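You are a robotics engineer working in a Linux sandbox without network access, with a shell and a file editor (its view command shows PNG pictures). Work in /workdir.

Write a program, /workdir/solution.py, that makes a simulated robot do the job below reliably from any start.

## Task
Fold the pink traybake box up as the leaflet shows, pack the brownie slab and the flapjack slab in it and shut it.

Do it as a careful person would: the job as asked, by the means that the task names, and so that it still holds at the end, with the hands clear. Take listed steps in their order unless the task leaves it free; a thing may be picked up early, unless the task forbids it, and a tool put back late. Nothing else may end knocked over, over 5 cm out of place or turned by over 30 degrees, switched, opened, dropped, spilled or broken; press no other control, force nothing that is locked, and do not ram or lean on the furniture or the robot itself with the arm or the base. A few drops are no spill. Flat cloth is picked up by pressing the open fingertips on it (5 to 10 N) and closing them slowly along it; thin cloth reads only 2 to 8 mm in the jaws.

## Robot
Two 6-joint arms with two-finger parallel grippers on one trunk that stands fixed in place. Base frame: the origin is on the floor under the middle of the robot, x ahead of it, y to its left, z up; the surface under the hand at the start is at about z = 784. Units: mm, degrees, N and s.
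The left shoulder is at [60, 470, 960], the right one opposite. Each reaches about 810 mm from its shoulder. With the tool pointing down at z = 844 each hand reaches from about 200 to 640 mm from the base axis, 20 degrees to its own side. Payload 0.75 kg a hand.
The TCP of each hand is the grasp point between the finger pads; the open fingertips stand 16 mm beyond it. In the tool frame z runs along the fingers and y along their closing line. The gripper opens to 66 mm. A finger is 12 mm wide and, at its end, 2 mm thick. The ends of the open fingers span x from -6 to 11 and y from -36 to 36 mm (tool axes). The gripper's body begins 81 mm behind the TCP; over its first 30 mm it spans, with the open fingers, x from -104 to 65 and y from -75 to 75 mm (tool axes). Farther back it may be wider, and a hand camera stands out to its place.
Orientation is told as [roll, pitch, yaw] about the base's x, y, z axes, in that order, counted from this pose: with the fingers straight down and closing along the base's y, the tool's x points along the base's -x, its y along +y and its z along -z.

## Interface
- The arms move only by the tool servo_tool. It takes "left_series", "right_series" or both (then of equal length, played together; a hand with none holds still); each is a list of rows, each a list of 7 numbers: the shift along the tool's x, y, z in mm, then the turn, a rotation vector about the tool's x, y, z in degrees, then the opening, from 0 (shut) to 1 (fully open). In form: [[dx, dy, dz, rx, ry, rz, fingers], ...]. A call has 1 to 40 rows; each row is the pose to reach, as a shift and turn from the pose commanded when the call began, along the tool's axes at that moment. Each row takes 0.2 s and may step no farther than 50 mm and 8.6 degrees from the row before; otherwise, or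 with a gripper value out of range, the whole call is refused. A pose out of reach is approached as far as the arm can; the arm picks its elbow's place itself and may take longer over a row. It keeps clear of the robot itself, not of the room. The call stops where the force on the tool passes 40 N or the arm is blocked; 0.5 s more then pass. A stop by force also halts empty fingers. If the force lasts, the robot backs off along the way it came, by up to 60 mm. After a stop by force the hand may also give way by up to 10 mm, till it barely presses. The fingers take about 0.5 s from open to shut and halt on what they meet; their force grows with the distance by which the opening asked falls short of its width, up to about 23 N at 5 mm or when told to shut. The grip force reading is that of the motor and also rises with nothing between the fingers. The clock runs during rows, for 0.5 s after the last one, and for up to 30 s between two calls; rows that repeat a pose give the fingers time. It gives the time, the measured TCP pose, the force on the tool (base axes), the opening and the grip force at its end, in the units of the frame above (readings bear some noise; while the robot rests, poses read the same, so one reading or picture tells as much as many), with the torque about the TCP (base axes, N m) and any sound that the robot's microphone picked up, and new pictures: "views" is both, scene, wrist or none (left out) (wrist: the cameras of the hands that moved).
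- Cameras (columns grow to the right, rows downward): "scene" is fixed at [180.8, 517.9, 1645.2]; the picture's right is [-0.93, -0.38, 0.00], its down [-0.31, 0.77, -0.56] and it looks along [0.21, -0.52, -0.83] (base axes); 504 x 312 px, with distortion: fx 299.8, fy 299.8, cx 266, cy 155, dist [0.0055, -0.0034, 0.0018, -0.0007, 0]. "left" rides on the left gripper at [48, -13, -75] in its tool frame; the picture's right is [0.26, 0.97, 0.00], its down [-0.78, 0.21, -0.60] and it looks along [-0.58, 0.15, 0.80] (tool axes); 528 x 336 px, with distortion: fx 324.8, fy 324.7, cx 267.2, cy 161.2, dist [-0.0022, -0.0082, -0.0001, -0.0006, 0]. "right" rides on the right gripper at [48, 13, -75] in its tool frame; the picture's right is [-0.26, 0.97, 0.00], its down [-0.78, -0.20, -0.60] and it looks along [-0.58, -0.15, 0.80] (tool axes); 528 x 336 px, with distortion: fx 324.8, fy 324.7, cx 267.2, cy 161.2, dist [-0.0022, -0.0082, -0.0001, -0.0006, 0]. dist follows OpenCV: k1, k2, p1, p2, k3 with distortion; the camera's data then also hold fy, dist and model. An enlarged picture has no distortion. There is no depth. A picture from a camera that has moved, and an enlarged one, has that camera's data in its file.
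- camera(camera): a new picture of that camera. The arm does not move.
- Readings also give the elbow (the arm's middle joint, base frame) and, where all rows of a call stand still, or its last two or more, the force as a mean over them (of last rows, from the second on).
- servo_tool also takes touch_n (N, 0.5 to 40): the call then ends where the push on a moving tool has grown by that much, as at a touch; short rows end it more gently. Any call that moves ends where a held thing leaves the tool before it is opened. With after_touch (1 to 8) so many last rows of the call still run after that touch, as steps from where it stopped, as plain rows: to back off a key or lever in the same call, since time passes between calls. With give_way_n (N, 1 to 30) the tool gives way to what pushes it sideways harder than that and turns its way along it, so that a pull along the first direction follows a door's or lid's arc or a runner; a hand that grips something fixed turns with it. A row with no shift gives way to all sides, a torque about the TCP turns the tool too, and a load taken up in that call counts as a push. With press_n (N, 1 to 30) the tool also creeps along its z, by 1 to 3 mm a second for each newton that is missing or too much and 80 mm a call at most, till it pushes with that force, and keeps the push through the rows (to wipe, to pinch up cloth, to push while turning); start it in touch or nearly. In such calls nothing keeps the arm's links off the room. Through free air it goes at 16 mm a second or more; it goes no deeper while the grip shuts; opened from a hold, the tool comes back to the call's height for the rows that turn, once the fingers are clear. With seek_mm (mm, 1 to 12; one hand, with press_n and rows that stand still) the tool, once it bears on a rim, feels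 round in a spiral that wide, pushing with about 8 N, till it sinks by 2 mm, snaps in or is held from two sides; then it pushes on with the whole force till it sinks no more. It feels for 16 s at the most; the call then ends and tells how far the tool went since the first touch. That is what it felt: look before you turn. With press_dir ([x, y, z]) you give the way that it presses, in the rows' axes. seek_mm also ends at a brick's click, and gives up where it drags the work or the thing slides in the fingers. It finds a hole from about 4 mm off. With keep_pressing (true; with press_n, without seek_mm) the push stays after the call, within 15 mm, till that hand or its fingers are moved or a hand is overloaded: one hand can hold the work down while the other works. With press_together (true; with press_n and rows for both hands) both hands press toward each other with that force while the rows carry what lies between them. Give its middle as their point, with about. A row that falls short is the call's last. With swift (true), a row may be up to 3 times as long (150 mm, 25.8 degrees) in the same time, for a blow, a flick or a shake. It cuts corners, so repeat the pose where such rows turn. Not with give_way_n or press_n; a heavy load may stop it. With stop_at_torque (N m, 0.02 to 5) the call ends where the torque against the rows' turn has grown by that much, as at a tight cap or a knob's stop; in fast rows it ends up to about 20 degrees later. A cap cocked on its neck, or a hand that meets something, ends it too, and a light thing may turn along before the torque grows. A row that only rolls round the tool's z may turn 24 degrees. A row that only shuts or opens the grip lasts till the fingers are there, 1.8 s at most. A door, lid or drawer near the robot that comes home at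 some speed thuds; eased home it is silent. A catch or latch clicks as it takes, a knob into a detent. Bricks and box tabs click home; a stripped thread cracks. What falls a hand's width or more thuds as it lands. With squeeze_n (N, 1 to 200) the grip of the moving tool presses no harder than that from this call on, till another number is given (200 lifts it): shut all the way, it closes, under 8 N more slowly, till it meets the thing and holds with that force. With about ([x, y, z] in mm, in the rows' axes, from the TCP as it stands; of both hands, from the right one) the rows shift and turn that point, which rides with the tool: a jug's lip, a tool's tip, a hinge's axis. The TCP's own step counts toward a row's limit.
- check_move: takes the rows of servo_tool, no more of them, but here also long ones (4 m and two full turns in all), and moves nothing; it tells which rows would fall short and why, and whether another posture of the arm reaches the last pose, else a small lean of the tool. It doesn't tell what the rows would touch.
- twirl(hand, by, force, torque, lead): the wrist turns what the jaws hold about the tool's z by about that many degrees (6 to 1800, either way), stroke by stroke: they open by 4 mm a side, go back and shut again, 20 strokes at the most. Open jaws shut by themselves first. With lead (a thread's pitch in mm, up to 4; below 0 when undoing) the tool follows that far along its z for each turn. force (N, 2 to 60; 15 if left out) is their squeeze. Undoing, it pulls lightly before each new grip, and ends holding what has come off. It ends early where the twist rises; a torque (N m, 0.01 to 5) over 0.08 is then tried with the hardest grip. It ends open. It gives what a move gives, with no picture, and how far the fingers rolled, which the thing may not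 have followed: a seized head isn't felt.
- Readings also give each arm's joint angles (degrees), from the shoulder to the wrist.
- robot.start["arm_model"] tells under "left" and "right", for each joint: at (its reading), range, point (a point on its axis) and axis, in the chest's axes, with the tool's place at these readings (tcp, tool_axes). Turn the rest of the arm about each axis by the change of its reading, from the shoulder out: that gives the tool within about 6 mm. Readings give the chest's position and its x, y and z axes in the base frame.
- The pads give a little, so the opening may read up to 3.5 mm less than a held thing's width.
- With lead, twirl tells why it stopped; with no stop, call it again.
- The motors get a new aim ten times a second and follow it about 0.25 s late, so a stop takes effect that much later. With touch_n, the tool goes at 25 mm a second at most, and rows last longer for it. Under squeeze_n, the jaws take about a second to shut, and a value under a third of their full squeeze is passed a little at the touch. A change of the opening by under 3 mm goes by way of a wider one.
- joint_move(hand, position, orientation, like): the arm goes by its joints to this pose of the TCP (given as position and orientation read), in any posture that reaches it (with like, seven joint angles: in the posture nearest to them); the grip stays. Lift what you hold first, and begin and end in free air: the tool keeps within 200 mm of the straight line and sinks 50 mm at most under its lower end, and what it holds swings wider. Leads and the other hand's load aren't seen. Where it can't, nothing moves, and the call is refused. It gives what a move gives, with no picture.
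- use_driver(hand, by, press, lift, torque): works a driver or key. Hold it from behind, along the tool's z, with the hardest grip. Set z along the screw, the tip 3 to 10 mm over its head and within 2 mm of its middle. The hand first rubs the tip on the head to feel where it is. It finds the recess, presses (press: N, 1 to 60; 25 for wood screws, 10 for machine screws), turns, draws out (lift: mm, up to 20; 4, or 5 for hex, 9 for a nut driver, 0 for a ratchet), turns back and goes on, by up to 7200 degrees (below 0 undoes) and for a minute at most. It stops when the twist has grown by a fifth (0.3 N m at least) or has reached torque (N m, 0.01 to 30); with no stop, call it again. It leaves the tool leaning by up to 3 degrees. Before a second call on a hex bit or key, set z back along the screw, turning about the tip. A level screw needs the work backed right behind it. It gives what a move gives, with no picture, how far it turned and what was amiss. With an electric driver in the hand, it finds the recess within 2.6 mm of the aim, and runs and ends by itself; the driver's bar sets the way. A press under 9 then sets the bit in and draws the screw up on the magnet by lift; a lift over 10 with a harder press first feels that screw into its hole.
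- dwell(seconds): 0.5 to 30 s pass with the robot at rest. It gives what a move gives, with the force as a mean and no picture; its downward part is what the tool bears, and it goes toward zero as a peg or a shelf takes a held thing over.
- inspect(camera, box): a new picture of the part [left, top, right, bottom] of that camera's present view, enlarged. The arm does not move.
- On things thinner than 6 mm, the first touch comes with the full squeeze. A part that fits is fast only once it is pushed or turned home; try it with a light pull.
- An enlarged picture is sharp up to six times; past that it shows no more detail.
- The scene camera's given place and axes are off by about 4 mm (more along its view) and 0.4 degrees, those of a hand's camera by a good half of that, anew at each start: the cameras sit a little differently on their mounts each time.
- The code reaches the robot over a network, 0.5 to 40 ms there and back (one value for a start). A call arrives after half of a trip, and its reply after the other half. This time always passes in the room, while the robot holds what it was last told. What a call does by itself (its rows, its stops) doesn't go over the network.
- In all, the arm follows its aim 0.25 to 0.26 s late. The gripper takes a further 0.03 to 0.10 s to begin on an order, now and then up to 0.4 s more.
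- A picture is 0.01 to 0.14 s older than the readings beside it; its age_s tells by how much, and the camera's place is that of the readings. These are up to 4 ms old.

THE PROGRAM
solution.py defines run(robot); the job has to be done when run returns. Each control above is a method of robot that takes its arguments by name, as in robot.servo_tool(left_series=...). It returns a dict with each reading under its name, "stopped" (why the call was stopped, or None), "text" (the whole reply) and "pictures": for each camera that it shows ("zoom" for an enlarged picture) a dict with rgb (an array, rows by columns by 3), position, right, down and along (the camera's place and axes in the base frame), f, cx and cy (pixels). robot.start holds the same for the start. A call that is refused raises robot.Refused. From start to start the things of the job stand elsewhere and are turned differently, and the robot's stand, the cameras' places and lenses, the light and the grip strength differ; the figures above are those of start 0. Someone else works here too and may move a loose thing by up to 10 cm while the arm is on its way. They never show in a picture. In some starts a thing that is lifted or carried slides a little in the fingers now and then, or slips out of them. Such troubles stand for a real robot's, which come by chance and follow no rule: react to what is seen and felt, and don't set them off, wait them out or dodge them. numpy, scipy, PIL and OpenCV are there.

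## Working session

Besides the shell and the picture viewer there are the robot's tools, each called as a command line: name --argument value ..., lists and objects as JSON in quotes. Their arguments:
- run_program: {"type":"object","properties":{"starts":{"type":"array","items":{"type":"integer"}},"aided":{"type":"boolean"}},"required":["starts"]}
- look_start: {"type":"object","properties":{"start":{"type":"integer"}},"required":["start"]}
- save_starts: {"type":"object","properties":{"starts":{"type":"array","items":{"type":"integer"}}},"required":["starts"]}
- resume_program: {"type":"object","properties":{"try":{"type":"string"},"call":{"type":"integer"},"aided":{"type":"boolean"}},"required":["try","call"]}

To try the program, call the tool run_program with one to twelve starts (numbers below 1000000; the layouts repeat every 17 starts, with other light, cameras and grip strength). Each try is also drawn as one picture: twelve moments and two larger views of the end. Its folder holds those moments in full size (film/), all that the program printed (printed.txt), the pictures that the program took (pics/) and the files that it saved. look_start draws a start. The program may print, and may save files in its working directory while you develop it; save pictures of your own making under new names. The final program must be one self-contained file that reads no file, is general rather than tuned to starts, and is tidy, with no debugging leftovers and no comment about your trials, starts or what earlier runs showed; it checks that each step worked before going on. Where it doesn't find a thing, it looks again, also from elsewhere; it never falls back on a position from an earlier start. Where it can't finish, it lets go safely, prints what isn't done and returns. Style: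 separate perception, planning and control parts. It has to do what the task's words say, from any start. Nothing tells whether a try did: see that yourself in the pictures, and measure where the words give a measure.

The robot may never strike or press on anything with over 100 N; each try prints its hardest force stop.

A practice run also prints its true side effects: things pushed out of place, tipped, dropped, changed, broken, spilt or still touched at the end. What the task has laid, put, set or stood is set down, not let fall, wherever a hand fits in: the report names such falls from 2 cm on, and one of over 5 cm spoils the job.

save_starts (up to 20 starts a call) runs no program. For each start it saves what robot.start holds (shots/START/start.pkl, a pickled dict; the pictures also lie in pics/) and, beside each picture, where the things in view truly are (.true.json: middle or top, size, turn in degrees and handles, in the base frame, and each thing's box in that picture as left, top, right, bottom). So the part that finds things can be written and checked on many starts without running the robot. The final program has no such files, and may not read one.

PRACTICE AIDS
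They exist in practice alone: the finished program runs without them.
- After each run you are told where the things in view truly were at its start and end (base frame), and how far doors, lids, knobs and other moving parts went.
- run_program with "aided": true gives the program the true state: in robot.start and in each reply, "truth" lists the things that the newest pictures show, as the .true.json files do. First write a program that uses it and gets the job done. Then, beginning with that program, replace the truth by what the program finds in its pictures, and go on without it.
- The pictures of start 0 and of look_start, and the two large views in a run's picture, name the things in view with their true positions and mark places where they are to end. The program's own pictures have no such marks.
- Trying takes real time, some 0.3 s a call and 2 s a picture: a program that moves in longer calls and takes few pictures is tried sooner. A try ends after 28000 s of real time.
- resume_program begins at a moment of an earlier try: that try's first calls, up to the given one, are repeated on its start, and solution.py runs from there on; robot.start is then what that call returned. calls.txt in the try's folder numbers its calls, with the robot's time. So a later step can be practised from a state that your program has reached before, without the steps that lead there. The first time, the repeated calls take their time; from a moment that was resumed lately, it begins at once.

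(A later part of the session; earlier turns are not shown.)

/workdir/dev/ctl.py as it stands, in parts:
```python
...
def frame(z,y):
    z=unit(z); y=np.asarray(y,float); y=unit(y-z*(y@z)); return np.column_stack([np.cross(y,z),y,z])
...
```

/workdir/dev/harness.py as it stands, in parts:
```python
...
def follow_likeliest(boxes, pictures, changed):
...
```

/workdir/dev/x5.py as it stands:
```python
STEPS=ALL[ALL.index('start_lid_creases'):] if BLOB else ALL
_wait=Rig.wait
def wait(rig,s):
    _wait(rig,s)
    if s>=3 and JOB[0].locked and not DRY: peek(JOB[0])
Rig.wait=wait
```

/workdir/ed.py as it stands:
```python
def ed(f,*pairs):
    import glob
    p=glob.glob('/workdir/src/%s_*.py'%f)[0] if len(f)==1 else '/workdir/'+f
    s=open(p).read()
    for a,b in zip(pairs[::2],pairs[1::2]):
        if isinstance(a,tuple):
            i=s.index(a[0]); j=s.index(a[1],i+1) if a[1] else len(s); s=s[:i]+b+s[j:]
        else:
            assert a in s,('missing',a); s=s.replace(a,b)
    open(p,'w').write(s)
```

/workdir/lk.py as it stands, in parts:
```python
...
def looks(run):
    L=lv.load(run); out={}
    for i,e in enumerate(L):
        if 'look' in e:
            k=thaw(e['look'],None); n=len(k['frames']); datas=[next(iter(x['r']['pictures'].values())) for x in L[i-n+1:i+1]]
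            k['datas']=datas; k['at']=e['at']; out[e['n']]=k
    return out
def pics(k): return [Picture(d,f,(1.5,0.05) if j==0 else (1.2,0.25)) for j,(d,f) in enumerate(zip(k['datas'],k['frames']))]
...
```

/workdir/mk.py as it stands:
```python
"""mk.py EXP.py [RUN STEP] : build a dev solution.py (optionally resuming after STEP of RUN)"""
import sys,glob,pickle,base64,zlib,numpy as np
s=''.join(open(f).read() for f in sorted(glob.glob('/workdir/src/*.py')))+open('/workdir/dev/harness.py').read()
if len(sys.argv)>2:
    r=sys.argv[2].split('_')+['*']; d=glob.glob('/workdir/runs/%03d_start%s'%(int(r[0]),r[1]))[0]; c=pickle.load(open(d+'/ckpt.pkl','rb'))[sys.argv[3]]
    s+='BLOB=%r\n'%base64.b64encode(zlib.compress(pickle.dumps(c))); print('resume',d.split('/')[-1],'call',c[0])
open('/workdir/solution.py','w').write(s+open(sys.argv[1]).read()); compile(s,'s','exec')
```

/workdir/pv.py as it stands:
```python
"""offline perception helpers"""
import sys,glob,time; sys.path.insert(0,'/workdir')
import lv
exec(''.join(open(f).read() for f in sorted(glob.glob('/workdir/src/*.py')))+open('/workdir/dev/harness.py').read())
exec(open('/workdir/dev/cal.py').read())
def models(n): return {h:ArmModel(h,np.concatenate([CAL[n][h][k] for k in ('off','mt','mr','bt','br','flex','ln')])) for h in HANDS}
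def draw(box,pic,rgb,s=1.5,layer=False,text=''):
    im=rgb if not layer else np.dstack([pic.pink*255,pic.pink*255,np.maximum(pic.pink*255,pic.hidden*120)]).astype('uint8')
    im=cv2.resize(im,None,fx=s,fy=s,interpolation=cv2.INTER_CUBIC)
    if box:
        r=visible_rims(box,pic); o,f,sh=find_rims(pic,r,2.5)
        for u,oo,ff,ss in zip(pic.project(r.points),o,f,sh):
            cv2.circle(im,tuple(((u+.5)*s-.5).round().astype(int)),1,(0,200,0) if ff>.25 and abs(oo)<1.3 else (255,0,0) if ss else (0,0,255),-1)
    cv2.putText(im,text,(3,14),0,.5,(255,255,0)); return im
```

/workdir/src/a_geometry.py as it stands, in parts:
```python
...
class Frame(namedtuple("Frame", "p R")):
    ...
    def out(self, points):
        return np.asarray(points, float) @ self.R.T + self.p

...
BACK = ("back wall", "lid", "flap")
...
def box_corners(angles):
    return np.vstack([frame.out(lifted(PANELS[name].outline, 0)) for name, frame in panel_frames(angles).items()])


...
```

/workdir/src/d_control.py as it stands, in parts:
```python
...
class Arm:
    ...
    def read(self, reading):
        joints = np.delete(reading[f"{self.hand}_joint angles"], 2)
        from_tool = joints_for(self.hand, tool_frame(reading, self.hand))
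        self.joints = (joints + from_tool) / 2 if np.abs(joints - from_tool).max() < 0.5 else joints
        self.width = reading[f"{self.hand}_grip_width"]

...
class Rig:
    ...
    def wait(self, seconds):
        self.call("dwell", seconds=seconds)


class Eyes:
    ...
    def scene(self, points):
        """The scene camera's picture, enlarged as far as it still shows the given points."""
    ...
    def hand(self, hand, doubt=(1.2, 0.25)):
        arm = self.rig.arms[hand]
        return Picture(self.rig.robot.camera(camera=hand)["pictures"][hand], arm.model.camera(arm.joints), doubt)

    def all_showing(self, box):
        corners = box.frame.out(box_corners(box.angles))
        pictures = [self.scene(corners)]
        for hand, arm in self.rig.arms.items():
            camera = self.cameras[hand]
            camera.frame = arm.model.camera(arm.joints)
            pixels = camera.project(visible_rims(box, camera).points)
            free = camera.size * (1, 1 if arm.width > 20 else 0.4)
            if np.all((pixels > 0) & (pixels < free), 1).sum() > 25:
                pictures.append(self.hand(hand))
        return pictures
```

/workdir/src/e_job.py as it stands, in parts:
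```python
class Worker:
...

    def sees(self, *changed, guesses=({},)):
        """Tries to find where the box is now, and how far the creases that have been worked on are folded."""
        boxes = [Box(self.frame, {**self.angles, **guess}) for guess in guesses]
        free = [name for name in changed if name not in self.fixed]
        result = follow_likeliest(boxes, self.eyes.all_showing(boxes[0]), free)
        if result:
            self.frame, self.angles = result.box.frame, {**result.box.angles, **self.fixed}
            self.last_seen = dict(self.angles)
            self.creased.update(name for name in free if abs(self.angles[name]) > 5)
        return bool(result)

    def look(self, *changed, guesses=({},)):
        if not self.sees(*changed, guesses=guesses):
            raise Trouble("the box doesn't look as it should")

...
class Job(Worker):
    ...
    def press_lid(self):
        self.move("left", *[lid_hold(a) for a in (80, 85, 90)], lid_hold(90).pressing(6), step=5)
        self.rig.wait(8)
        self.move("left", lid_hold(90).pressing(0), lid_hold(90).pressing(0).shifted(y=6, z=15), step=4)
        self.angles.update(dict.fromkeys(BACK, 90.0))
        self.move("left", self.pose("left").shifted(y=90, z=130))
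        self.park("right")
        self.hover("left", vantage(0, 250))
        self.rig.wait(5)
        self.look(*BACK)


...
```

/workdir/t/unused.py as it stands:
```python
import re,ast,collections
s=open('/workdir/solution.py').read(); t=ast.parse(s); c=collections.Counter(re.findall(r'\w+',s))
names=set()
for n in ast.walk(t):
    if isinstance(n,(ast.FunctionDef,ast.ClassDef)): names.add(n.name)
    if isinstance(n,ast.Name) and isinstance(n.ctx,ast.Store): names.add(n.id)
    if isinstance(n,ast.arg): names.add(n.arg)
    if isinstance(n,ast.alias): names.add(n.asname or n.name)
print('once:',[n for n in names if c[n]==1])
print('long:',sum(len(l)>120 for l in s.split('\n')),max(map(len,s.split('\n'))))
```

```bash
cd /workdir; cat > t/shut2.py <<'E'
import sys; sys.path.insert(0,"/workdir")
from lk import *
import os
from multiprocessing import Pool
def one(d):
    run='%d_%s'%(int(os.path.basename(d)[:3]),d.split('start')[-1]); o=[]
    try: K=looks(run)
    except Exception as e: return []
    for n,k in K.items():
        if not k['at'].endswith('press_lid'): continue
        P=pics(k); t=k['true'] and k['true'].angles
        s='%s %d n%d true %s'%(run,n,len(P),t and [round(t[c]) for c in BACK])
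        for Q in (P,P[1:]):
            r=Q and follow_likeliest([k['box']],Q,list(BACK))
            s+=' | %s'%(r and ([round(r.box.angles[c]) for c in BACK],int(r.matched.sum()),int(r.shown.sum())),)
        o.append(s)
    return o
ds=[d for d in sorted(glob.glob('/workdir/runs/0[5-7]*_start*')) if os.path.exists(d+'/out.txt') and '== shut' in open(d+'/out.txt').read() and os.path.exists(d+'/log.pkl')]
with Pool(4) as p:
    for o in p.imap(one,ds):
        for s in o: print(s)
E
nproc; time python3 t/shut2.py
```

```text
2
61_68 579 n2 true [88, 94, 85] | ([89, 90, 61], 435, 464) | ([89, 90, 61], 234, 246)
61_69 582 n2 true [88, 94, 85] | ([90, 90, 61], 413, 429) | ([90, 90, 90], 206, 215)
61_71 563 n2 true [88, 94, 85] | ([90, 90, 90], 243, 256) | ([89, 91, 59], 190, 195)
61_76 602 n2 true [88, 95, 85] | ([90, 90, 90], 359, 372) | ([89, 91, 90], 188, 197)
61_77 576 n2 true [88, 94, 85] | ([90, 90, 61], 377, 404) | ([90, 90, 60], 215, 224)
61_79 579 n2 true [88, 94, 85] | ([90, 90, 90], 401, 419) | ([89, 91, 90], 205, 215)
61_80 587 n2 true [88, 94, 86] | ([90, 90, 90], 406, 436) | ([89, 91, 90], 223, 229)
61_81 657 n2 true [88, 94, 85] | ([90, 90, 61], 428, 450) | ([89, 91, 60], 227, 238)
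61_82 603 n2 true [88, 94, 86] | ([90, 90, 62], 432, 456) | ([89, 91, 90], 202, 210)
61_83 565 n2 true [88, 93, 87] | ([88, 91, 90], 438, 469) | ([89, 91, 90], 206, 215)
65_100 591 n2 true [88, 93, 87] | ([89, 91, 90], 384, 396) | ([89, 90, 90], 185, 191)
65_101 615 n2 true [88, 95, 85] | ([90, 90, 60], 430, 464) | ([90, 90, 60], 222, 237)
65_102 574 n2 true [88, 94, 86] | ([88, 91, 90], 384, 406) | ([89, 90, 90], 204, 211)
65_103 590 n2 true [88, 95, 85] | ([89, 90, 90], 437, 464) | ([89, 90, 90], 209, 222)
65_104 608 n2 true [90, 93, 87] | ([90, 89, 90], 389, 421) | ([91, 89, 90], 200, 221)
65_106 591 n2 true [89, 92, 104] | ([89, 88, 90], 434, 477) | ([90, 89, 90], 211, 219)
65_108 668 n2 true [88, 93, 86] | ([90, 90, 90], 437, 448) | ([90, 90, 90], 219, 224)
65_109 599 n2 true [88, 92, 105] | ([89, 90, 61], 434, 445) | ([89, 90, 90], 218, 222)
65_110 600 n2 true [88, 93, 86] | ([89, 91, 90], 374, 399) | ([89, 91, 62], 214, 224)
65_111 568 n2 true [88, 93, 87] | ([90, 90, 90], 380, 399) | ([89, 90, 90], 206, 220)
67_112 578 n2 true [88, 94, 85] | ([90, 90, 90], 340, 362) | ([90, 91, 90], 167, 177)
67_113 584 n2 true [88, 95, 85] | ([90, 90, 61], 451, 466) | ([90, 90, 61], 246, 252)
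67_114 576 n2 true [88, 94, 86] | ([89, 89, 62], 401, 424) | ([89, 91, 60], 229, 235)
67_115 565 n2 true [88, 94, 85] | ([90, 90, 60], 380, 398) | ([90, 91, 90], 183, 189)
67_116 593 n2 true [88, 94, 86] | ([90, 90, 61], 309, 325) | ([89, 91, 90], 197, 211)
67_121 552 n2 true [88, 94, 86] | ([87, 93, 90], 407, 438) | ([90, 90, 90], 201, 202)
67_122 557 n2 true [88, 94, 86] | ([89, 86, 71], 369, 408) | ([89, 91, 90], 193, 202)
67_123 561 n2 true [88, 95, 85] | ([89, 90, 90], 466, 489) | ([89, 91, 90], 218, 234)
67_125 562 n2 true [88, 94, 85] | ([90, 90, 61], 354, 382) | ([89, 91, 60], 188, 198)
67_126 563 n2 true [88, 94, 86] | ([90, 90, 60], 364, 375) | ([90, 90, 59], 201, 207)
67_127 552 n2 true [88, 94, 85] | ([89, 91, 90], 376, 398) | ([89, 91, 61], 231, 243)
69_131 552 n2 true [88, 94, 85] | ([90, 89, 62], 425, 445) | ([90, 90, 61], 244, 249)
69_137 567 n2 true [88, 94, 86] | ([90, 89, 90], 416, 439) | ([90, 90, 90], 220, 228)
69_138 559 n2 true [88, 94, 86] | ([87, 92, 62], 447, 481) | ([90, 90, 60], 242, 250)
74_138 596 n2 true [88, 94, 86] | ([87, 92, 90], 403, 458) | ([90, 90, 61], 229, 243)
75_85 592 n2 true [88, 94, 86] | ([88, 91, 90], 424, 441) | ([89, 91, 90], 209, 215)
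75_86 598 n2 true [88, 94, 85] | ([90, 90, 90], 428, 453) | ([90, 90, 90], 219, 227)
75_87 591 n2 true [88, 94, 85] | ([89, 90, 90], 405, 424) | ([90, 91, 90], 201, 210)
75_88 577 n2 true [88, 94, 86] | ([89, 84, 74], 403, 455) | ([90, 90, 90], 214, 221)
75_88 604 n2 true [88, 95, 85] | ([89, 84, 75], 418, 509) | ([90, 90, 62], 251, 259)
75_88 631 n2 true [88, 95, 85] | ([89, 84, 90], 423, 485) | ([90, 90, 69], 218, 226)
75_89 576 n2 true [88, 94, 86] | ([89, 91, 61], 376, 392) | ([90, 90, 60], 203, 218)
75_90 619 n2 true [88, 94, 86] | ([90, 90, 90], 397, 410) | ([89, 90, 90], 185, 196)
75_96 607 n2 true [88, 94, 85] | ([89, 90, 90], 398, 421) | ([90, 90, 90], 202, 211)
75_98 585 n2 true [88, 94, 86] | ([90, 90, 90], 357, 390) | ([90, 91, 90], 175, 188)
real	0m40.278s
user	1m14.409s
sys	0m2.842s
```

```bash
cd /workdir; python3 - <<'E'
from ed import ed
ed('d','''    def all_showing(self, box):
        corners = box.frame.out(box_corners(box.angles))
        pictures = [self.scene(corners)]
''','''    def all_showing(self, box, close_up=False):
        """Pictures of the box from all cameras that see it or, for a close-up, from the hands' cameras that do."""
        pictures = []
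''','''                pictures.append(self.hand(hand))
        return pictures
''','''                pictures.append(self.hand(hand))
        return pictures if close_up and pictures else [self.scene(box.frame.out(box_corners(box.angles))), *pictures]
''')
ed('e','''    def sees(self, *changed, guesses=({},)):''','''    def sees(self, *changed, guesses=({},), close_up=False):''',
'self.eyes.all_showing(boxes[0])','self.eyes.all_showing(boxes[0], close_up)',
'''    def look(self, *changed, guesses=({},)):
        if not self.sees(*changed, guesses=guesses):''','''    def look(self, *changed, **options):
        if not self.sees(*changed, **options):''',
'''        self.rig.wait(5)
        self.look(*BACK)
''','''        self.rig.wait(5)
        self.look(*BACK, close_up=True)  # from afar, the front wall's edge can pass for that of a lid left ajar
''')
# dev tools expect the scene picture first in the log
ed('lk.py',"k['datas']=datas;","datas=sorted(datas,key=lambda d:'dist' in d); k['datas']=datas;")
E
sed -n '1,/^class Eyes/p' src/d_control.py
```

```text
# =============================================================================
# Control
# =============================================================================

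class Trouble(Exception):
    """A try at a step didn't work."""


class Failure(Exception):
    """A step didn't work in any of its tries."""


def tool_frame(reading, hand):
    roll, pitch, yaw = reading[f"{hand}_orientation"]
    return Frame(vec(*reading[f"{hand}_position"]), about_z(yaw) @ about_y(pitch) @ turn(roll * EX) @ DOWN)


def roll_pitch_yaw(R):
    M = R @ DOWN
    return bearing(vec(M[2, 2], np.hypot(M[0, 0], M[1, 0]), M[0, 0]), vec(M[2, 1], -M[2, 0], M[1, 0])).tolist()


class Arm:
    """Turns wanted poses into commands that allow for the soft joints' sag, friction and give."""

    FRICTION = vec(0.11, 0.0, 0.42, 0.19, 0.2, 0.24)  # degrees by which a moving joint trails
    LOADED_FRICTION = vec(0, 0.78, 0, 0, 0, 0)  # and more of that for each degree of sag
    GIVE = vec(0.75, 0.216, 0.252, 0.73, 1.0, 5.0)  # degrees per N m
    SAG = np.array([[0, 0, 0, 0], [1, 0.45, 0.15, 0], [0, 0.5, 0.05, 0], [0, 0, 0.48, -0.07], [0, 0, 0.35, -0.04],
                    [0, 0, 0, -0.15]])

    def __init__(self, hand, reading):
        self.hand, self.model = hand, ArmModel(hand)
        self.read(reading)
        self.restart(self.width)

    def read(self, reading):
        joints = np.delete(reading[f"{self.hand}_joint angles"], 2)
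        from_tool = joints_for(self.hand, tool_frame(reading, self.hand))
        self.joints = (joints + from_tool) / 2 if np.abs(joints - from_tool).max() < 0.5 else joints
        self.width = reading[f"{self.hand}_grip_width"]

    def restart(self, gap, commanded=None):
        """Carries on from where the arm is. After a stop the commanded frame isn't known exactly."""
        self.exact = commanded is not None
        self.commanded = commanded or chain(self.hand, self.joints - self.sag(chain(self.hand, self.joints))).tool
        self.aim, self.trim, self.way = self.joints, np.zeros(6), np.zeros(6)
        self.pose = Pose(*self.tips, min(gap, OPEN))

    def sag(self, links):
        return np.sum(gravity_levers(links) * self.SAG, 1)

    @property
    def tips(self):
        return self.model.tips(self.joints)

    def command(self, pose, moving=True):
        """The tool frame to ask for next, so that the hand gets to a pose."""
        aim = self.model.readings_for(pose)
        links = chain(self.hand, aim)
        torque = np.cross(links.axes, (pose.p - links.points) / 1000) @ pose.force
        sag, give = self.sag(links), self.GIVE * torque
        aim = aim + give
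        self.way = np.clip(self.way + (aim - self.aim) / 0.05, -1, 1) * moving
        self.aim, self.pose = aim, pose
        friction = self.FRICTION + self.LOADED_FRICTION * np.abs(sag - give)
        return chain(self.hand, aim - sag + friction * self.way + self.trim).tool


class Rig:
    """Moves both arms along paths of true poses in the base frame."""

    MAX_ROWS, MAX_SHIFT, MAX_TURN = 40, 48.0, 8.3

    def __init__(self, robot):
        self.robot, self.reply, self.carrying, self.clicked = robot, robot.start, False, False
        self.arms = {hand: Arm(hand, robot.start) for hand in HANDS}

    def call(self, control, **arguments):
        try:
            self.reply = getattr(self.robot, control)(**arguments)
        except self.robot.Refused as refusal:
            self._break_off(str(refusal))
        self.clicked |= "click" in str(self.reply.get("heard", ""))
        for arm in self.arms.values():
            arm.read(self.reply)

    def _break_off(self, reason):
        for arm in self.arms.values():
            arm.restart(arm.pose.gap if self.carrying else arm.width)
        raise Trouble(reason)

    def move(self, left=None, right=None, step=30.0, spin=6.5, **options):
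        """Runs the hands through their poses together, by `step` mm and `spin` degrees a row at most."""
        paths = {hand: [self.arms[hand].pose] + path for hand, path in zip(HANDS, (left, right)) if path}
        poses = {hand: [] for hand in paths}
        for i in range(1, max(map(len, paths.values()))):
            legs = {hand: (path[min(i, len(path)) - 1], path[min(i, len(path) - 1)]) for hand, path in paths.items()}
            count = int(np.ceil(max(max(np.linalg.norm(b.p - a.p) / step, np.linalg.norm(turn_of(a.R.T @ b.R)) / spin,
                                        np.linalg.norm(b.force - a.force) / 7, abs(b.gap - a.gap) / 34, 1)
                                    for a, b in legs.values())))
            for hand, (a, b) in legs.items():
                poses[hand] += [within_reach(hand, a.toward(b, k / count), 594, 10) for k in range(1, count + 1)]
        for hand, path in poses.items():
            if not all(reachable(self.arms[hand].model, pose) for pose in path):
                raise Trouble(f"the {hand} hand can't reach that far")
        commands = {}
        for hand, path in poses.items():
            arm = self.arms[hand]
            commands[hand] = [Pose(*arm.command(pose), pose.gap) for pose in path + path[-1:]]
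            commands[hand].append(Pose(*arm.command(path[-1], moving=False), path[-1].gap))
        self._send(commands, options)

    def _within_limits(self, commands):
        """Splits the steps that are longer than a row may be."""
        out = {hand: [Pose(*self.arms[hand].commanded, path[0].gap)] for hand, path in commands.items()}
        for row in zip(*commands.values()):
            legs = [(path[-1], goal) for path, goal in zip(out.values(), row)]
            count = int(np.ceil(max(max(np.linalg.norm(b.p - a.p) / self.MAX_SHIFT,
                                        np.linalg.norm(turn_of(a.R.T @ b.R)) / self.MAX_TURN, 1) for a, b in legs)))
            for path, (a, b) in zip(out.values(), legs):
                path += [a.toward(b, k / count) for k in range(1, count + 1)]
        return {hand: path[1:] for hand, path in out.items()}

    def _send(self, commands, options):
        while any(commands.values()):
            commands, series = self._within_limits(commands), {}
            for hand, path in commands.items():
                start = self.arms[hand].commanded
                series[hand] = np.array([[*start.into(pose.p), *turn_of(start.R.T @ pose.R),
                                          np.clip(pose.gap / OPEN, 0, 1)] for pose in path[:self.MAX_ROWS]])
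            small_turn = np.all([np.linalg.norm(rows[:, 3:6], axis=1) < 45 for rows in series.values()], 0)
            count = len(small_turn) if small_turn.all() else int(np.argmin(small_turn))
            arguments = {f"{hand}_series": rows[:count].tolist() for hand, rows in series.items()}
            self.call("servo_tool", **arguments, **options)
            stop = self.reply["stopped"] or ("a pose was out of reach" if "out of reach" in self.reply["text"] else "")
            if "left the tool" in stop and not self.carrying:
                commands = self._after_stop(commands, int(re.search(r"\d+", stop).group()))
            elif stop:
                self._break_off(stop)
            else:
                for hand, path in commands.items():
                    self.arms[hand].commanded = Frame(*path[count - 1][:2])
                    del path[:count]

    def _after_stop(self, commands, row):
        """What both hands still have to do when a panel, leaving a finger, has stopped a call and slackened them."""
        rest = {hand: path[row:] or path[-1:] for hand, path in commands.items()}
        count = max(map(len, rest.values()))
        for hand, arm in self.arms.items():
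            rest.setdefault(hand, [Pose(*arm.commanded, arm.pose.gap)] * count)
            goal = arm.pose, arm.aim
            arm.restart(arm.width)
            arm.pose, arm.aim = goal
        return rest

    def swing(self, **goals):
        """Takes hands through free air to far poses, turning each joint evenly."""
        for hand in goals:
            if not self.arms[hand].exact:
                self.jump(hand, self.arms[hand].pose)
            self.arms[hand].trim = np.zeros(6)
        goals = {hand: within_reach(hand, goal) for hand, goal in goals.items()}
        ends = {hand: (self.arms[hand].model.readings_for(self.arms[hand].pose),
                       self.arms[hand].model.readings_for(goal)) for hand, goal in goals.items()}
        count = int(max(np.abs((b - a) / (4, 4, 6, 7, 7, 7)).max() for a, b in ends.values())) + 1
        paths = {}
        for hand, (a, b) in ends.items():
            start, goal, tips = self.arms[hand].pose.p, goals[hand], self.arms[hand].model.tips
            paths[hand] = [within_reach(hand, Pose(start + t * (goal.p - start), tips(a + t * (b - a)).R, goal.gap))
                           for t in np.arange(1, count + 1) / count]
        self.move(**paths, step=42, spin=8)

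    def jump(self, hand, pose):
        """A joint move through free air, after which the commanded pose is known exactly."""
        arm = self.arms[hand]
        tool = arm.command(pose.opened(arm.pose.gap), moving=False)
        self.call("joint_move", hand=hand, position=tool.p.tolist(), orientation=roll_pitch_yaw(tool.R),
                  like=np.insert(joints_for(hand, tool), 2, 0).tolist())
        arm.restart(arm.pose.gap, tool)

    def settle(self, hand):
        """Takes out what a loaded hand, in free air, misses its pose by."""
        arm = self.arms[hand]
        arm.trim, arm.aim = arm.trim + arm.aim - arm.joints, arm.joints
        self.move(**{hand: [arm.pose]})

    def grasp(self, hand, gap, squeeze):
        """Closes the jaws, at rest and with little force, and waits till they stand still."""
        arm = self.arms[hand]
        self.move(**{hand: [arm.pose.opened(gap)] * 3}, squeeze_n=squeeze)
        for _ in range(6):
            before = arm.width
            self.wait(0.6)
            if abs(arm.width - before) < 0.3:
                break

    def release(self, hand, by):
        """Opens the jaws, at rest, by so much more than what they hold; only then is their full force allowed again."""
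        arm = self.arms[hand]
        arm.pose, self.carrying = arm.pose.opened(min(arm.width + by, OPEN)), False
        for options in ({}, {"squeeze_n": 200}):
            self._send({hand: [Pose(*arm.commanded, arm.pose.gap)]}, options)

    def wait(self, seconds):
        self.call("dwell", seconds=seconds)


class Eyes:
```

```bash
cd /workdir; python3 mk.py dev/x5.py; python3 dry.py 5 | tail -3; cat src/*.py > solution.py; awk 'length>120' solution.py; python3 t/unused.py; python3 -m pyflakes solution.py 2>&1 | head; mkdir -p keep/r76; cp src/*.py keep/r76/; cat src/a_geometry.py | head -60
```

```text
   shut/lower_lid l.palmz=16
   shut/lower_lid l.palmz=16 r:FR=0
EXC TypeError("look() got an unexpected keyword argument 'close_up'") [('shut', 2025), ('ensure', 1455), ('act', 2023), ('press_lid', 2062)]
once: ['run']
long: 0 120
python3.13: No module named pyflakes
"""Fold the pink traybake box, pack the brownie and the flapjack in it and shut it.

The file has four parts: geometry (box, hand and arm models), perception (finding
things and calibrating the arms from pictures), planning (hand paths in the box's
frame) and control (running the paths, and the job with its checks).

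Box frame: origin on the table under the middle of the base, Y toward the lid,
X toward the far side wall, Z up. Units are mm, degrees, N and s.
"""
import re
from collections import namedtuple
from contextlib import suppress
from copy import copy
from functools import partial
from itertools import product

import cv2
import numpy as np
from scipy import ndimage
from scipy.spatial import ConvexHull

# =============================================================================
# Geometry
# =============================================================================

TABLE_Z = 784.0
TABLE_FRICTION = 0.58
HANDS = ("left", "right")
OTHER = {"left": "right", "right": "left"}
EX, EY, EZ = np.eye(3)


def vec(*values):
    return np.array(values, float)


def unit(v):
    return np.asarray(v, float) / np.linalg.norm(v)


def units(rows):
    return rows / (np.linalg.norm(rows, axis=-1, keepdims=True) + 1e-12)


def sin(degrees):
    return np.sin(np.radians(degrees))


def cos(degrees):
    return np.cos(np.radians(degrees))


def bearing(x, y):
    return np.degrees(np.arctan2(y, x))


def wrap(degrees, period=360.0):
    return (degrees + period / 2) % period - period / 2
```

```bash
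cd /workdir; grep -n "def look\|def sees\|look=\|sees=" dry.py
```

```text
69:def look(job,*ch,guesses=({},)):
75:Worker.look=Worker.sees=look
```

```bash
cd /workdir; sed -i 's/def look(job,\*ch,guesses=({},)):/def look(job,*ch,guesses=({},),close_up=False):/' dry.py; python3 mk.py dev/x5.py; python3 dry.py 5 | tail -3; cat src/*.py > solution.py; tail -5 solution.py
```

```text
   shut/lower_lid l.palmz=16 r:FR=0
== back_off 0 t1108
== end 0 t1117
        print("The box is folded, packed and shut.")
    except (Failure, Trouble) as failure:
        print(f"Not done ({failure}): {', '.join(undone for undone, _ in stages)}.")
    finally:
        job.back_off()
```

run_program --starts '[154,155,156,157,158,159,160,161,162,163,164,165]'

```text
start 154: the program ran to its end; ended at 1202 s after 591 calls; force stops 0; side effects: none; picture: runs/076_start154/film.png
truly, at the start (base frame, mm): pink traybake box middle [423.0, 185.0, 785.0], turned -28.0 degrees; brownie slab middle [377.0, -137.0, 793.0], turned -18.0 degrees; pink traybake box inside top [424.0, 187.0, 787.0], turned -28.0 degrees; flapjack slab middle [548.0, -92.0, 793.0], turned 26.0 degrees; pink traybake box left front ear middle [277.0, 146.0, 785.0], turned to -0.0 degrees (shut 90.0, open 0.0); pink traybake box left side middle [325.0, 237.0, 785.0], turned to -0.0 degrees (shut 90.0, open 0.0); pink traybake box front wall middle [374.0, 91.0, 785.0], turned to -0.0 degrees (shut 90.0, open 0.0); pink traybake box wall top middle [358.0, 62.0, 785.0], turned to -0.0 degrees (shut 90.0, open 0.0); pink traybake box inner wall middle [343.0, 33.0, 785.0], turned to -0.0 degrees (shut 90.0, open 0.0); pink traybake box left back ear middle [373.0, 328.0, 785.0],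 turned to 0.0 degrees (shut 90.0, open 0.0); pink traybake box right front ear middle [474.0, 43.0, 785.0], turned to -0.0 degrees (shut 90.0, open 0.0); pink traybake box back wall middle [472.0, 279.0, 785.0], turned to -0.0 degrees (shut 90.0, open 0.0); pink traybake box right side middle [522.0, 133.0, 785.0], turned to -0.0 degrees (shut 90.0, open 0.0); pink traybake box right back ear middle [569.0, 224.0, 785.0], turned to 0.0 degrees (shut 90.0, open 0.0); pink traybake box left lid wing middle [433.0, 418.0, 785.0], turned to 0.0 degrees (shut 90.0, open 0.0); pink traybake box lid middle [519.0, 369.0, 785.0], turned to 0.0 degrees (shut 90.0, open 0.0)
truly, at the end (base frame, mm): pink traybake box middle [400.0, -40.0, 785.0], turned -1.0 degrees; brownie slab middle [367.0, -37.0, 796.0], turned -91.0 degrees; pink traybake box wall top middle [399.0, -113.0, 844.0], turned to 89.2 degrees (shut 90.0, open 0.0); pink traybake box front wall middle [399.0, -116.0, 815.0], turned to 89.5 degrees (shut 90.0, open 0.0); pink traybake box inner wall middle [399.0, -109.0, 815.0], turned to 90.1 degrees (shut 90.0, open 0.0); pink traybake box lid flap middle [399.0, -105.0, 813.0], turned to 85.5 degrees (shut 90.0, open 0.0); bundled apron middle [418.0, 802.0, 844.0], turned -82.0 degrees; pink traybake box lid middle [400.0, -33.0, 841.0], turned to 94.4 degrees (shut 90.0, open 0.0); bundled apron middle [420.0, 815.0, 806.0], turned -90.0 degrees; pink traybake box left side middle [319.0, -38.0, 815.0], turned to 89.7 degrees (shut 90.0, open 0.0); pink traybake box left back ear middle [349.0, 35.0, 815.0], turned to 89.5 degrees (shut 90.0, open 0.0); pink traybake box left lid wing middle [325.0, -34.0, 819.0], turned to 93.7 degrees (shut 90.0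, open 0.0); pink traybake box back wall middle [402.0, 38.0, 815.0], turned to 88.0 degrees (shut 90.0, open 0.0)
truly, parts that move: pink traybake box left front ear turns from 90 (shut) to 0 (open) degrees: -0 at the start, -33.4 to 143.9 on the way, 89.6 at the end; pink traybake box left side turns from 90 (shut) to 0 (open) degrees: -0 at the start, -0 to 148.2 on the way, 89.7 at the end; pink traybake box front wall turns from 90 (shut) to 0 (open) degrees: -0 at the start, -0.2 to 90.4 on the way, 89.5 at the end; pink traybake box wall top turns from 90 (shut) to 0 (open) degrees: -0 at the start, -0 to 97.3 on the way, 89.2 at the end; pink traybake box inner wall turns from 90 (shut) to 0 (open) degrees: -0 at the start, -0 to 105.6 on the way, 90.1 at the end; pink traybake box left back ear turns from 90 (shut) to 0 (open) degrees: 0 at the start, -33.3 to 146.5 on the way, 89.5 at the end; pink traybake box right front ear turns from 90 (shut) to 0 (open) degrees: -0 at the start, -28.7 to 151.6 on the way, 89.6 at the end; pink traybake box back wall turns from 90 (shut) to 0 (open) degrees: -0 at the start, -0.5 to 90.4 on the way, 88 at the end
The box is folded, packed and shut.

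start 155: the program ran to its end; ended at 1147 s after 570 calls; force stops 0; side effects: none; picture: runs/076_start155/film.png
truly, at the start (base frame, mm): pink traybake box middle [366.0, 107.0, 785.0], turned 7.0 degrees; brownie slab middle [353.0, -156.0, 793.0], turned 9.0 degrees; pink traybake box inside top [366.0, 109.0, 787.0], turned 7.0 degrees; flapjack slab middle [516.0, -170.0, 793.0], turned -22.0 degrees; pink traybake box inner wall middle [388.0, -63.0, 785.0], turned to -0.0 degrees (shut 90.0, open 0.0); pink traybake box wall top middle [384.0, -31.0, 785.0], turned to -0.0 degrees (shut 90.0, open 0.0); pink traybake box left front ear middle [269.0, -9.0, 785.0], turned to -0.0 degrees (shut 90.0, open 0.0); pink traybake box front wall middle [380.0, 2.0, 785.0], turned to -0.0 degrees (shut 90.0, open 0.0); pink traybake box left side middle [256.0, 93.0, 785.0], turned to -0.0 degrees (shut 90.0, open 0.0); pink traybake box left back ear middle [243.0, 195.0, 785.0], turned to 0.0 degrees (shut 90.0, open 0.0); pink traybake box back wall middle [353.0, 213.0, 785.0], turned to -0.0 degrees (shut 90.0, open 0.0); pink traybake box right front ear middle [489.0, 20.0, 785.0], turned to -0.0 degrees (shut 90.0, open 0.0); pink traybake box left lid wing middle [241.0, 304.0, 785.0], turned to 0.0 degrees (shut 90.0, open 0.0); pink traybake box lid middle [340.0, 313.0, 785.0], turned to 0.0 degrees (shut 90.0, open 0.0); pink traybake box right side middle [476.0, 121.0, 785.0], turned to -0.0 degrees (shut 90.0, open 0.0); pink traybake box right back ear middle [463.0, 223.0, 785.0], turned to 0.0 degrees (shut 90.0, open 0.0)
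truly, at the end (base frame, mm): pink traybake box middle [400.0, -39.0, 785.0], turned 0.0 degrees; brownie slab middle [370.0, -37.0, 796.0], turned -92.0 degrees; pink traybake box wall top middle [399.0, -113.0, 844.0], turned to 90.5 degrees (shut 90.0, open 0.0); bundled apron middle [418.0, 752.0, 844.0], turned -82.0 degrees; pink traybake box left front ear middle [347.0, -112.0, 815.0], turned to 89.6 degrees (shut 90.0, open 0.0); pink traybake box front wall middle [399.0, -116.0, 815.0], turned to 89.5 degrees (shut 90.0, open 0.0); pink traybake box inner wall middle [400.0, -109.0, 815.0], turned to 88.8 degrees (shut 90.0, open 0.0); pink traybake box lid flap middle [400.0, -104.0, 815.0], turned to 86.3 degrees (shut 90.0, open 0.0); bundled apron middle [420.0, 765.0, 806.0], turned -90.0 degrees; pink traybake box lid middle [400.0, -32.0, 842.0], turned to 93.6 degrees (shut 90.0, open 0.0); pink traybake box left back ear middle [348.0, 34.0, 815.0], turned to 89.5 degrees (shut 90.0, open 0.0); pink traybake box back wall middle [400.0, 39.0, 815.0], turned to 88.0 degrees (shut 90.0, open 0.0); pink traybake box left side middle [318.0, -39.0, 815.0], turned to 89.5 degrees (shut 90.0, open 0.0); pink traybake box left lid wing middle [323.0, -35.0, 820.0], turned to 91.9 degrees (shut 90.0, open 0.0)
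truly, parts that move: pink traybake box inner wall turns from 90 (shut) to 0 (open) degrees: -0 at the start, -0 to 109.8 on the way, 88.8 at the end; pink traybake box wall top turns from 90 (shut) to 0 (open) degrees: -0 at the start, -0 to 96.2 on the way, 90.5 at the end; pink traybake box left front ear turns from 90 (shut) to 0 (open) degrees: -0 at the start, -27.9 to 145.5 on the way, 89.6 at the end; pink traybake box front wall turns from 90 (shut) to 0 (open) degrees: -0 at the start, -0.2 to 90.4 on the way, 89.5 at the end; pink traybake box left side turns from 90 (shut) to 0 (open) degrees: -0 at the start, -0 to 146.8 on the way, 89.5 at the end; pink traybake box left back ear turns from 90 (shut) to 0 (open) degrees: 0 at the start, -27.9 to 145 on the way, 89.5 at the end; pink traybake box back wall turns from 90 (shut) to 0 (open) degrees: -0 at the start, -0.4 to 90.4 on the way, 88 at the end; pink traybake box right front ear turns from 90 (shut) to 0 (open) degrees: -0 at the start, -27.9 to 149.4 on the way, 89.6 at the end
The box is folded, packed and shut.

start 156: the program ran to its end; ended at 1189 s after 576 calls; force stops 0; side effects: none; picture: runs/076_start156/film.png
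truly, at the start (base frame, mm): pink traybake box middle [488.0, 165.0, 785.0], turned 7.0 degrees; brownie slab middle [420.0, -198.0, 793.0], turned -69.0 degrees; pink traybake box inside top [488.0, 167.0, 787.0], turned 7.0 degrees; flapjack slab middle [669.0, -210.0, 793.0], turned -129.0 degrees; pink traybake box left side middle [378.0, 151.0, 785.0], turned to -0.0 degrees (shut 90.0, open 0.0); pink traybake box left front ear middle [391.0, 50.0, 785.0], turned to -0.0 degrees (shut 90.0, open 0.0); pink traybake box left back ear middle [365.0, 253.0, 785.0], turned to 0.0 degrees (shut 90.0, open 0.0); pink traybake box front wall middle [502.0, 60.0, 785.0], turned to -0.0 degrees (shut 90.0, open 0.0); pink traybake box wall top middle [506.0, 27.0, 785.0], turned to -0.0 degrees (shut 90.0, open 0.0); pink traybake box inner wall middle [510.0, -5.0, 785.0], turned to 0.0 degrees (shut 90.0, open 0.0); pink traybake box back wall middle [475.0, 271.0, 785.0], turned to -0.0 degrees (shut 90.0, open 0.0); pink traybake box left lid wing middle [364.0, 362.0, 785.0], turned to 0.0 degrees (shut 90.0, open 0.0); pink traybake box lid middle [463.0, 371.0, 785.0], turned to 0.0 degrees (shut 90.0, open 0.0); pink traybake box right side middle [599.0, 179.0, 785.0], turned to -0.0 degrees (shut 90.0, open 0.0); pink traybake box right front ear middle [611.0, 77.0, 785.0], turned to -0.0 degrees (shut 90.0, open 0.0)
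truly, at the end (base frame, mm): pink traybake box middle [406.0, -37.0, 785.0], turned 0.0 degrees; bundled apron middle [468.0, 702.0, 844.0], turned -82.0 degrees; pink traybake box wall top middle [405.0, -111.0, 844.0], turned to 89.9 degrees (shut 90.0, open 0.0); bundled apron middle [470.0, 715.0, 806.0], turned -90.0 degrees; pink traybake box left front ear middle [353.0, -110.0, 815.0], turned to 89.6 degrees (shut 90.0, open 0.0); pink traybake box front wall middle [405.0, -114.0, 815.0], turned to 89.5 degrees (shut 90.0, open 0.0); pink traybake box inner wall middle [405.0, -107.0, 815.0], turned to 89.4 degrees (shut 90.0, open 0.0); pink traybake box lid flap middle [405.0, -102.0, 815.0], turned to 86.2 degrees (shut 90.0, open 0.0); pink traybake box lid middle [406.0, -30.0, 842.0], turned to 93.6 degrees (shut 90.0, open 0.0); pink traybake box left side middle [324.0, -37.0, 815.0], turned to 89.5 degrees (shut 90.0, open 0.0); pink traybake box left back ear middle [354.0, 37.0, 815.0], turned to 89.5 degrees (shut 90.0, open 0.0); pink traybake box left lid wing middle [330.0, -32.0, 820.0], turned to 93.0 degrees (shut 90.0, open 0.0); pink traybake box back wall middle [406.0, 41.0, 815.0], turned to 88.0 degrees (shut 90.0, open 0.0)
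truly, parts that move: pink traybake box left side turns from 90 (shut) to 0 (open) degrees: -0 at the start, -0 to 146.8 on the way, 89.5 at the end; pink traybake box left front ear turns from 90 (shut) to 0 (open) degrees: -0 at the start, -27.9 to 146.1 on the way, 89.6 at the end; pink traybake box left back ear turns from 90 (shut) to 0 (open) degrees: 0 at the start, -27.9 to 146.5 on the way, 89.5 at the end; pink traybake box front wall turns from 90 (shut) to 0 (open) degrees: -0 at the start, -0.2 to 90.4 on the way, 89.5 at the end; pink traybake box wall top turns from 90 (shut) to 0 (open) degrees: -0 at the start, -0 to 97.3 on the way, 89.9 at the end; pink traybake box inner wall turns from 90 (shut) to 0 (open) degrees: 0 at the start, 0 to 109.7 on the way, 89.4 at the end; pink traybake box back wall turns from 90 (shut) to 0 (open) degrees: -0 at the start, -0.6 to 90.4 on the way, 88 at the end; pink traybake box left lid wing turns from 90 (shut) to 0 (open) degrees: 0 at the start, 0 to 156 on the way, 93 at the end
The box is folded, packed and shut.

start 157: the program ran to its end; ended at 1267 s after 634 calls; force stops 0; side effects: none; picture: runs/076_start157/film.png
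truly, at the start (base frame, mm): pink traybake box middle [433.0, 104.0, 785.0], turned -10.0 degrees; brownie slab middle [402.0, -182.0, 793.0], turned -17.0 degrees; pink traybake box inside top [434.0, 106.0, 787.0], turned -10.0 degrees; flapjack slab middle [556.0, -166.0, 793.0], turned 112.0 degrees; pink traybake box left side middle [324.0, 124.0, 785.0], turned to -0.0 degrees (shut 90.0, open 0.0); pink traybake box left back ear middle [343.0, 225.0, 785.0], turned to 0.0 degrees (shut 90.0, open 0.0); pink traybake box left front ear middle [306.0, 23.0, 785.0], turned to -0.0 degrees (shut 90.0, open 0.0); pink traybake box back wall middle [453.0, 209.0, 785.0], turned to -0.0 degrees (shut 90.0, open 0.0); pink traybake box front wall middle [414.0, 0.0, 785.0], turned to -0.0 degrees (shut 90.0, open 0.0); pink traybake box wall top middle [408.0, -33.0, 785.0], turned to -0.0 degrees (shut 90.0, open 0.0); pink traybake box left lid wing middle [374.0, 329.0, 785.0], turned to 0.0 degrees (shut 90.0, open 0.0); pink traybake box inner wall middle [402.0, -65.0, 785.0], turned to -0.0 degrees (shut 90.0, open 0.0); pink traybake box right side middle [543.0, 84.0, 785.0], turned to -0.0 degrees (shut 90.0, open 0.0); pink traybake box lid middle [471.0, 308.0, 785.0], turned to 0.0 degrees (shut 90.0, open 0.0); pink traybake box right back ear middle [561.0, 185.0, 785.0], turned to 0.0 degrees (shut 90.0, open 0.0); pink traybake box right front ear middle [524.0, -17.0, 785.0], turned to -0.0 degrees (shut 90.0, open 0.0)
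truly, at the end (base frame, mm): pink traybake box middle [404.0, -43.0, 785.0], turned 0.0 degrees; bundled apron middle [368.0, 752.0, 844.0], turned -82.0 degrees; pink traybake box wall top middle [404.0, -117.0, 844.0], turned to 90.6 degrees (shut 90.0, open 0.0); pink traybake box front wall middle [404.0, -120.0, 815.0], turned to 89.5 degrees (shut 90.0, open 0.0); pink traybake box inner wall middle [404.0, -113.0, 815.0], turned to 88.7 degrees (shut 90.0, open 0.0); pink traybake box lid flap middle [404.0, -108.0, 813.0], turned to 85.5 degrees (shut 90.0, open 0.0); bundled apron middle [370.0, 765.0, 806.0], turned -90.0 degrees; pink traybake box lid middle [404.0, -36.0, 841.0], turned to 94.4 degrees (shut 90.0, open 0.0); pink traybake box left side middle [322.0, -43.0, 815.0], turned to 89.7 degrees (shut 90.0, open 0.0); pink traybake box left lid wing middle [329.0, -38.0, 819.0], turned to 94.3 degrees (shut 90.0, open 0.0); pink traybake box back wall middle [404.0, 35.0, 815.0], turned to 88.0 degrees (shut 90.0, open 0.0); pink traybake box left back ear middle [352.0, 31.0, 815.0], turned to 89.5 degrees (shut 90.0, open 0.0)
truly, parts that move: pink traybake box left side turns from 90 (shut) to 0 (open) degrees: -0 at the start, -0 to 148.2 on the way, 89.7 at the end; pink traybake box left back ear turns from 90 (shut) to 0 (open) degrees: 0 at the start, -33.3 to 147.3 on the way, 89.5 at the end; pink traybake box left front ear turns from 90 (shut) to 0 (open) degrees: -0 at the start, -33.4 to 145.5 on the way, 89.6 at the end; pink traybake box back wall turns from 90 (shut) to 0 (open) degrees: -0 at the start, -0.6 to 90.4 on the way, 88 at the end; pink traybake box front wall turns from 90 (shut) to 0 (open) degrees: -0 at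 the start, -0.2 to 90.4 on the way, 89.5 at the end; pink traybake box wall top turns from 90 (shut) to 0 (open) degrees: -0 at the start, -0 to 96.8 on the way, 90.6 at the end; pink traybake box left lid wing turns from 90 (shut) to 0 (open) degrees: 0 at the start, 0 to 158.5 on the way, 94.3 at the end; pink traybake box inner wall turns from 90 (shut) to 0 (open) degrees: -0 at the start, -0 to 109.7 on the way, 88.7 at the end
Trouble while trying to pack the flapjack: the flapjack isn't where it was
Trouble while carrying the flapjack: stopped in row 7 (right hand): the held thing left the tool; the commanded pose is now the measured one
Trouble while trying to pack the flapjack: the flapjack isn't in the jaws
The box is folded, packed and shut.

start 158: the program ran to its end; ended at 1170 s after 583 calls; force stops 0; side effects: none; picture: runs/076_start158/film.png
truly, at the start (base frame, mm): pink traybake box middle [383.0, 44.0, 785.0], turned -20.0 degrees; brownie slab middle [400.0, -236.0, 793.0], turned 171.0 degrees; pink traybake box inside top [384.0, 45.0, 787.0], turned -20.0 degrees; flapjack slab middle [558.0, -186.0, 793.0], turned -142.0 degrees; pink traybake box left side middle [279.0, 82.0, 785.0], turned to -0.0 degrees (shut 90.0, open 0.0); pink traybake box left front ear middle [244.0, -15.0, 785.0], turned to -0.0 degrees (shut 90.0, open 0.0); pink traybake box left back ear middle [314.0, 178.0, 785.0], turned to 0.0 degrees (shut 90.0, open 0.0); pink traybake box front wall middle [347.0, -56.0, 785.0], turned to -0.0 degrees (shut 90.0, open 0.0); pink traybake box back wall middle [420.0, 144.0, 785.0], turned to -0.0 degrees (shut 90.0, open 0.0); pink traybake box wall top middle [336.0, -87.0, 785.0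], turned to -0.0 degrees (shut 90.0, open 0.0); pink traybake box inner wall middle [325.0, -118.0, 785.0], turned to 0.0 degrees (shut 90.0, open 0.0); pink traybake box right side middle [488.0, 6.0, 785.0], turned to -0.0 degrees (shut 90.0, open 0.0); pink traybake box left lid wing middle [362.0, 276.0, 785.0], turned to 0.0 degrees (shut 90.0, open 0.0); pink traybake box right front ear middle [453.0, -91.0, 785.0], turned to -0.0 degrees (shut 90.0, open 0.0); pink traybake box lid middle [454.0, 239.0, 785.0], turned to 0.0 degrees (shut 90.0, open 0.0); pink traybake box right back ear middle [523.0, 102.0, 785.0], turned to 0.0 degrees (shut 90.0, open 0.0)
truly, at the end (base frame, mm): pink traybake box middle [401.0, -31.0, 785.0], turned 1.0 degrees; pink traybake box wall top middle [402.0, -105.0, 844.0], turned to 90.5 degrees (shut 90.0, open 0.0); pink traybake box front wall middle [402.0, -108.0, 815.0], turned to 89.5 degrees (shut 90.0, open 0.0); pink traybake box inner wall middle [402.0, -101.0, 815.0], turned to 88.8 degrees (shut 90.0, open 0.0); pink traybake box lid flap middle [402.0, -96.0, 814.0], turned to 85.7 degrees (shut 90.0, open 0.0); pink traybake box back wall middle [400.0, 47.0, 815.0], turned to 88.0 degrees (shut 90.0, open 0.0); pink traybake box lid middle [401.0, -24.0, 841.0], turned to 94.2 degrees (shut 90.0, open 0.0); pink traybake box left side middle [319.0, -32.0, 815.0], turned to 89.6 degrees (shut 90.0, open 0.0); pink traybake box left lid wing middle [326.0, -28.0, 819.0], turned to 95.1 degrees (shut 90.0, open 0.0)
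truly, parts that move: pink traybake box left side turns from 90 (shut) to 0 (open) degrees: -0 at the start, -0 to 149.8 on the way, 89.6 at the end; pink traybake box left front ear turns from 90 (shut) to 0 (open) degrees: -0 at the start, -39.9 to 143.4 on the way, 89.6 at the end; pink traybake box left back ear turns from 90 (shut) to 0 (open) degrees: 0 at the start, -39.9 to 146.8 on the way, 89.5 at the end; pink traybake box front wall turns from 90 (shut) to 0 (open) degrees: -0 at the start, -0.2 to 90.4 on the way, 89.5 at the end; pink traybake box back wall turns from 90 (shut) to 0 (open) degrees: -0 at the start, -0.4 to 90.4 on the way, 88 at the end; pink traybake box wall top turns from 90 (shut) to 0 (open) degrees: -0 at the start, -0 to 97 on the way, 90.5 at the end; pink traybake box inner wall turns from 90 (shut) to 0 (open) degrees: 0 at the start, 0 to 104.1 on the way, 88.8 at the end; pink traybake box right side turns from 90 (shut) to 0 (open) degrees: -0 at the start, -0 to 148 on the way, 89.6 at the end
The box is folded, packed and shut.

start 159: the program ran to its end; ended at 1217 s after 626 calls; force stops 0; side effects: none; picture: runs/076_start159/film.png
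truly, at the start (base frame, mm): pink traybake box middle [369.0, 133.0, 785.0], turned -10.0 degrees; brownie slab middle [342.0, -185.0, 793.0], turned 34.0 degrees; pink traybake box inside top [370.0, 134.0, 787.0], turned -10.0 degrees; flapjack slab middle [477.0, -157.0, 793.0], turned -172.0 degrees; pink traybake box left side middle [260.0, 152.0, 785.0], turned to -0.0 degrees (shut 90.0, open 0.0); pink traybake box front wall middle [351.0, 28.0, 785.0], turned to -0.0 degrees (shut 90.0, open 0.0); pink traybake box left front ear middle [242.0, 51.0, 785.0], turned to -0.0 degrees (shut 90.0, open 0.0); pink traybake box back wall middle [388.0, 237.0, 785.0], turned to -0.0 degrees (shut 90.0, open 0.0); pink traybake box wall top middle [345.0, -4.0, 785.0], turned to -0.0 degrees (shut 90.0, open 0.0); pink traybake box left back ear middle [278.0, 253.0, 785.0], turned to 0.0 degrees (shut 90.0, open 0.0); pink traybake box right side middle [479.0, 113.0, 785.0], turned to -0.0 degrees (shut 90.0, open 0.0); pink traybake box inner wall middle [339.0, -36.0, 785.0], turned to -0.0 degrees (shut 90.0, open 0.0); pink traybake box right front ear middle [461.0, 12.0, 785.0], turned to -0.0 degrees (shut 90.0, open 0.0); pink traybake box right back ear middle [497.0, 214.0, 785.0], turned to 0.0 degrees (shut 90.0, open 0.0); pink traybake box lid middle [406.0, 337.0, 785.0], turned to 0.0 degrees (shut 90.0, open 0.0); pink traybake box left lid wing middle [308.0, 357.0, 785.0], turned to 0.0 degrees (shut 90.0, open 0.0)
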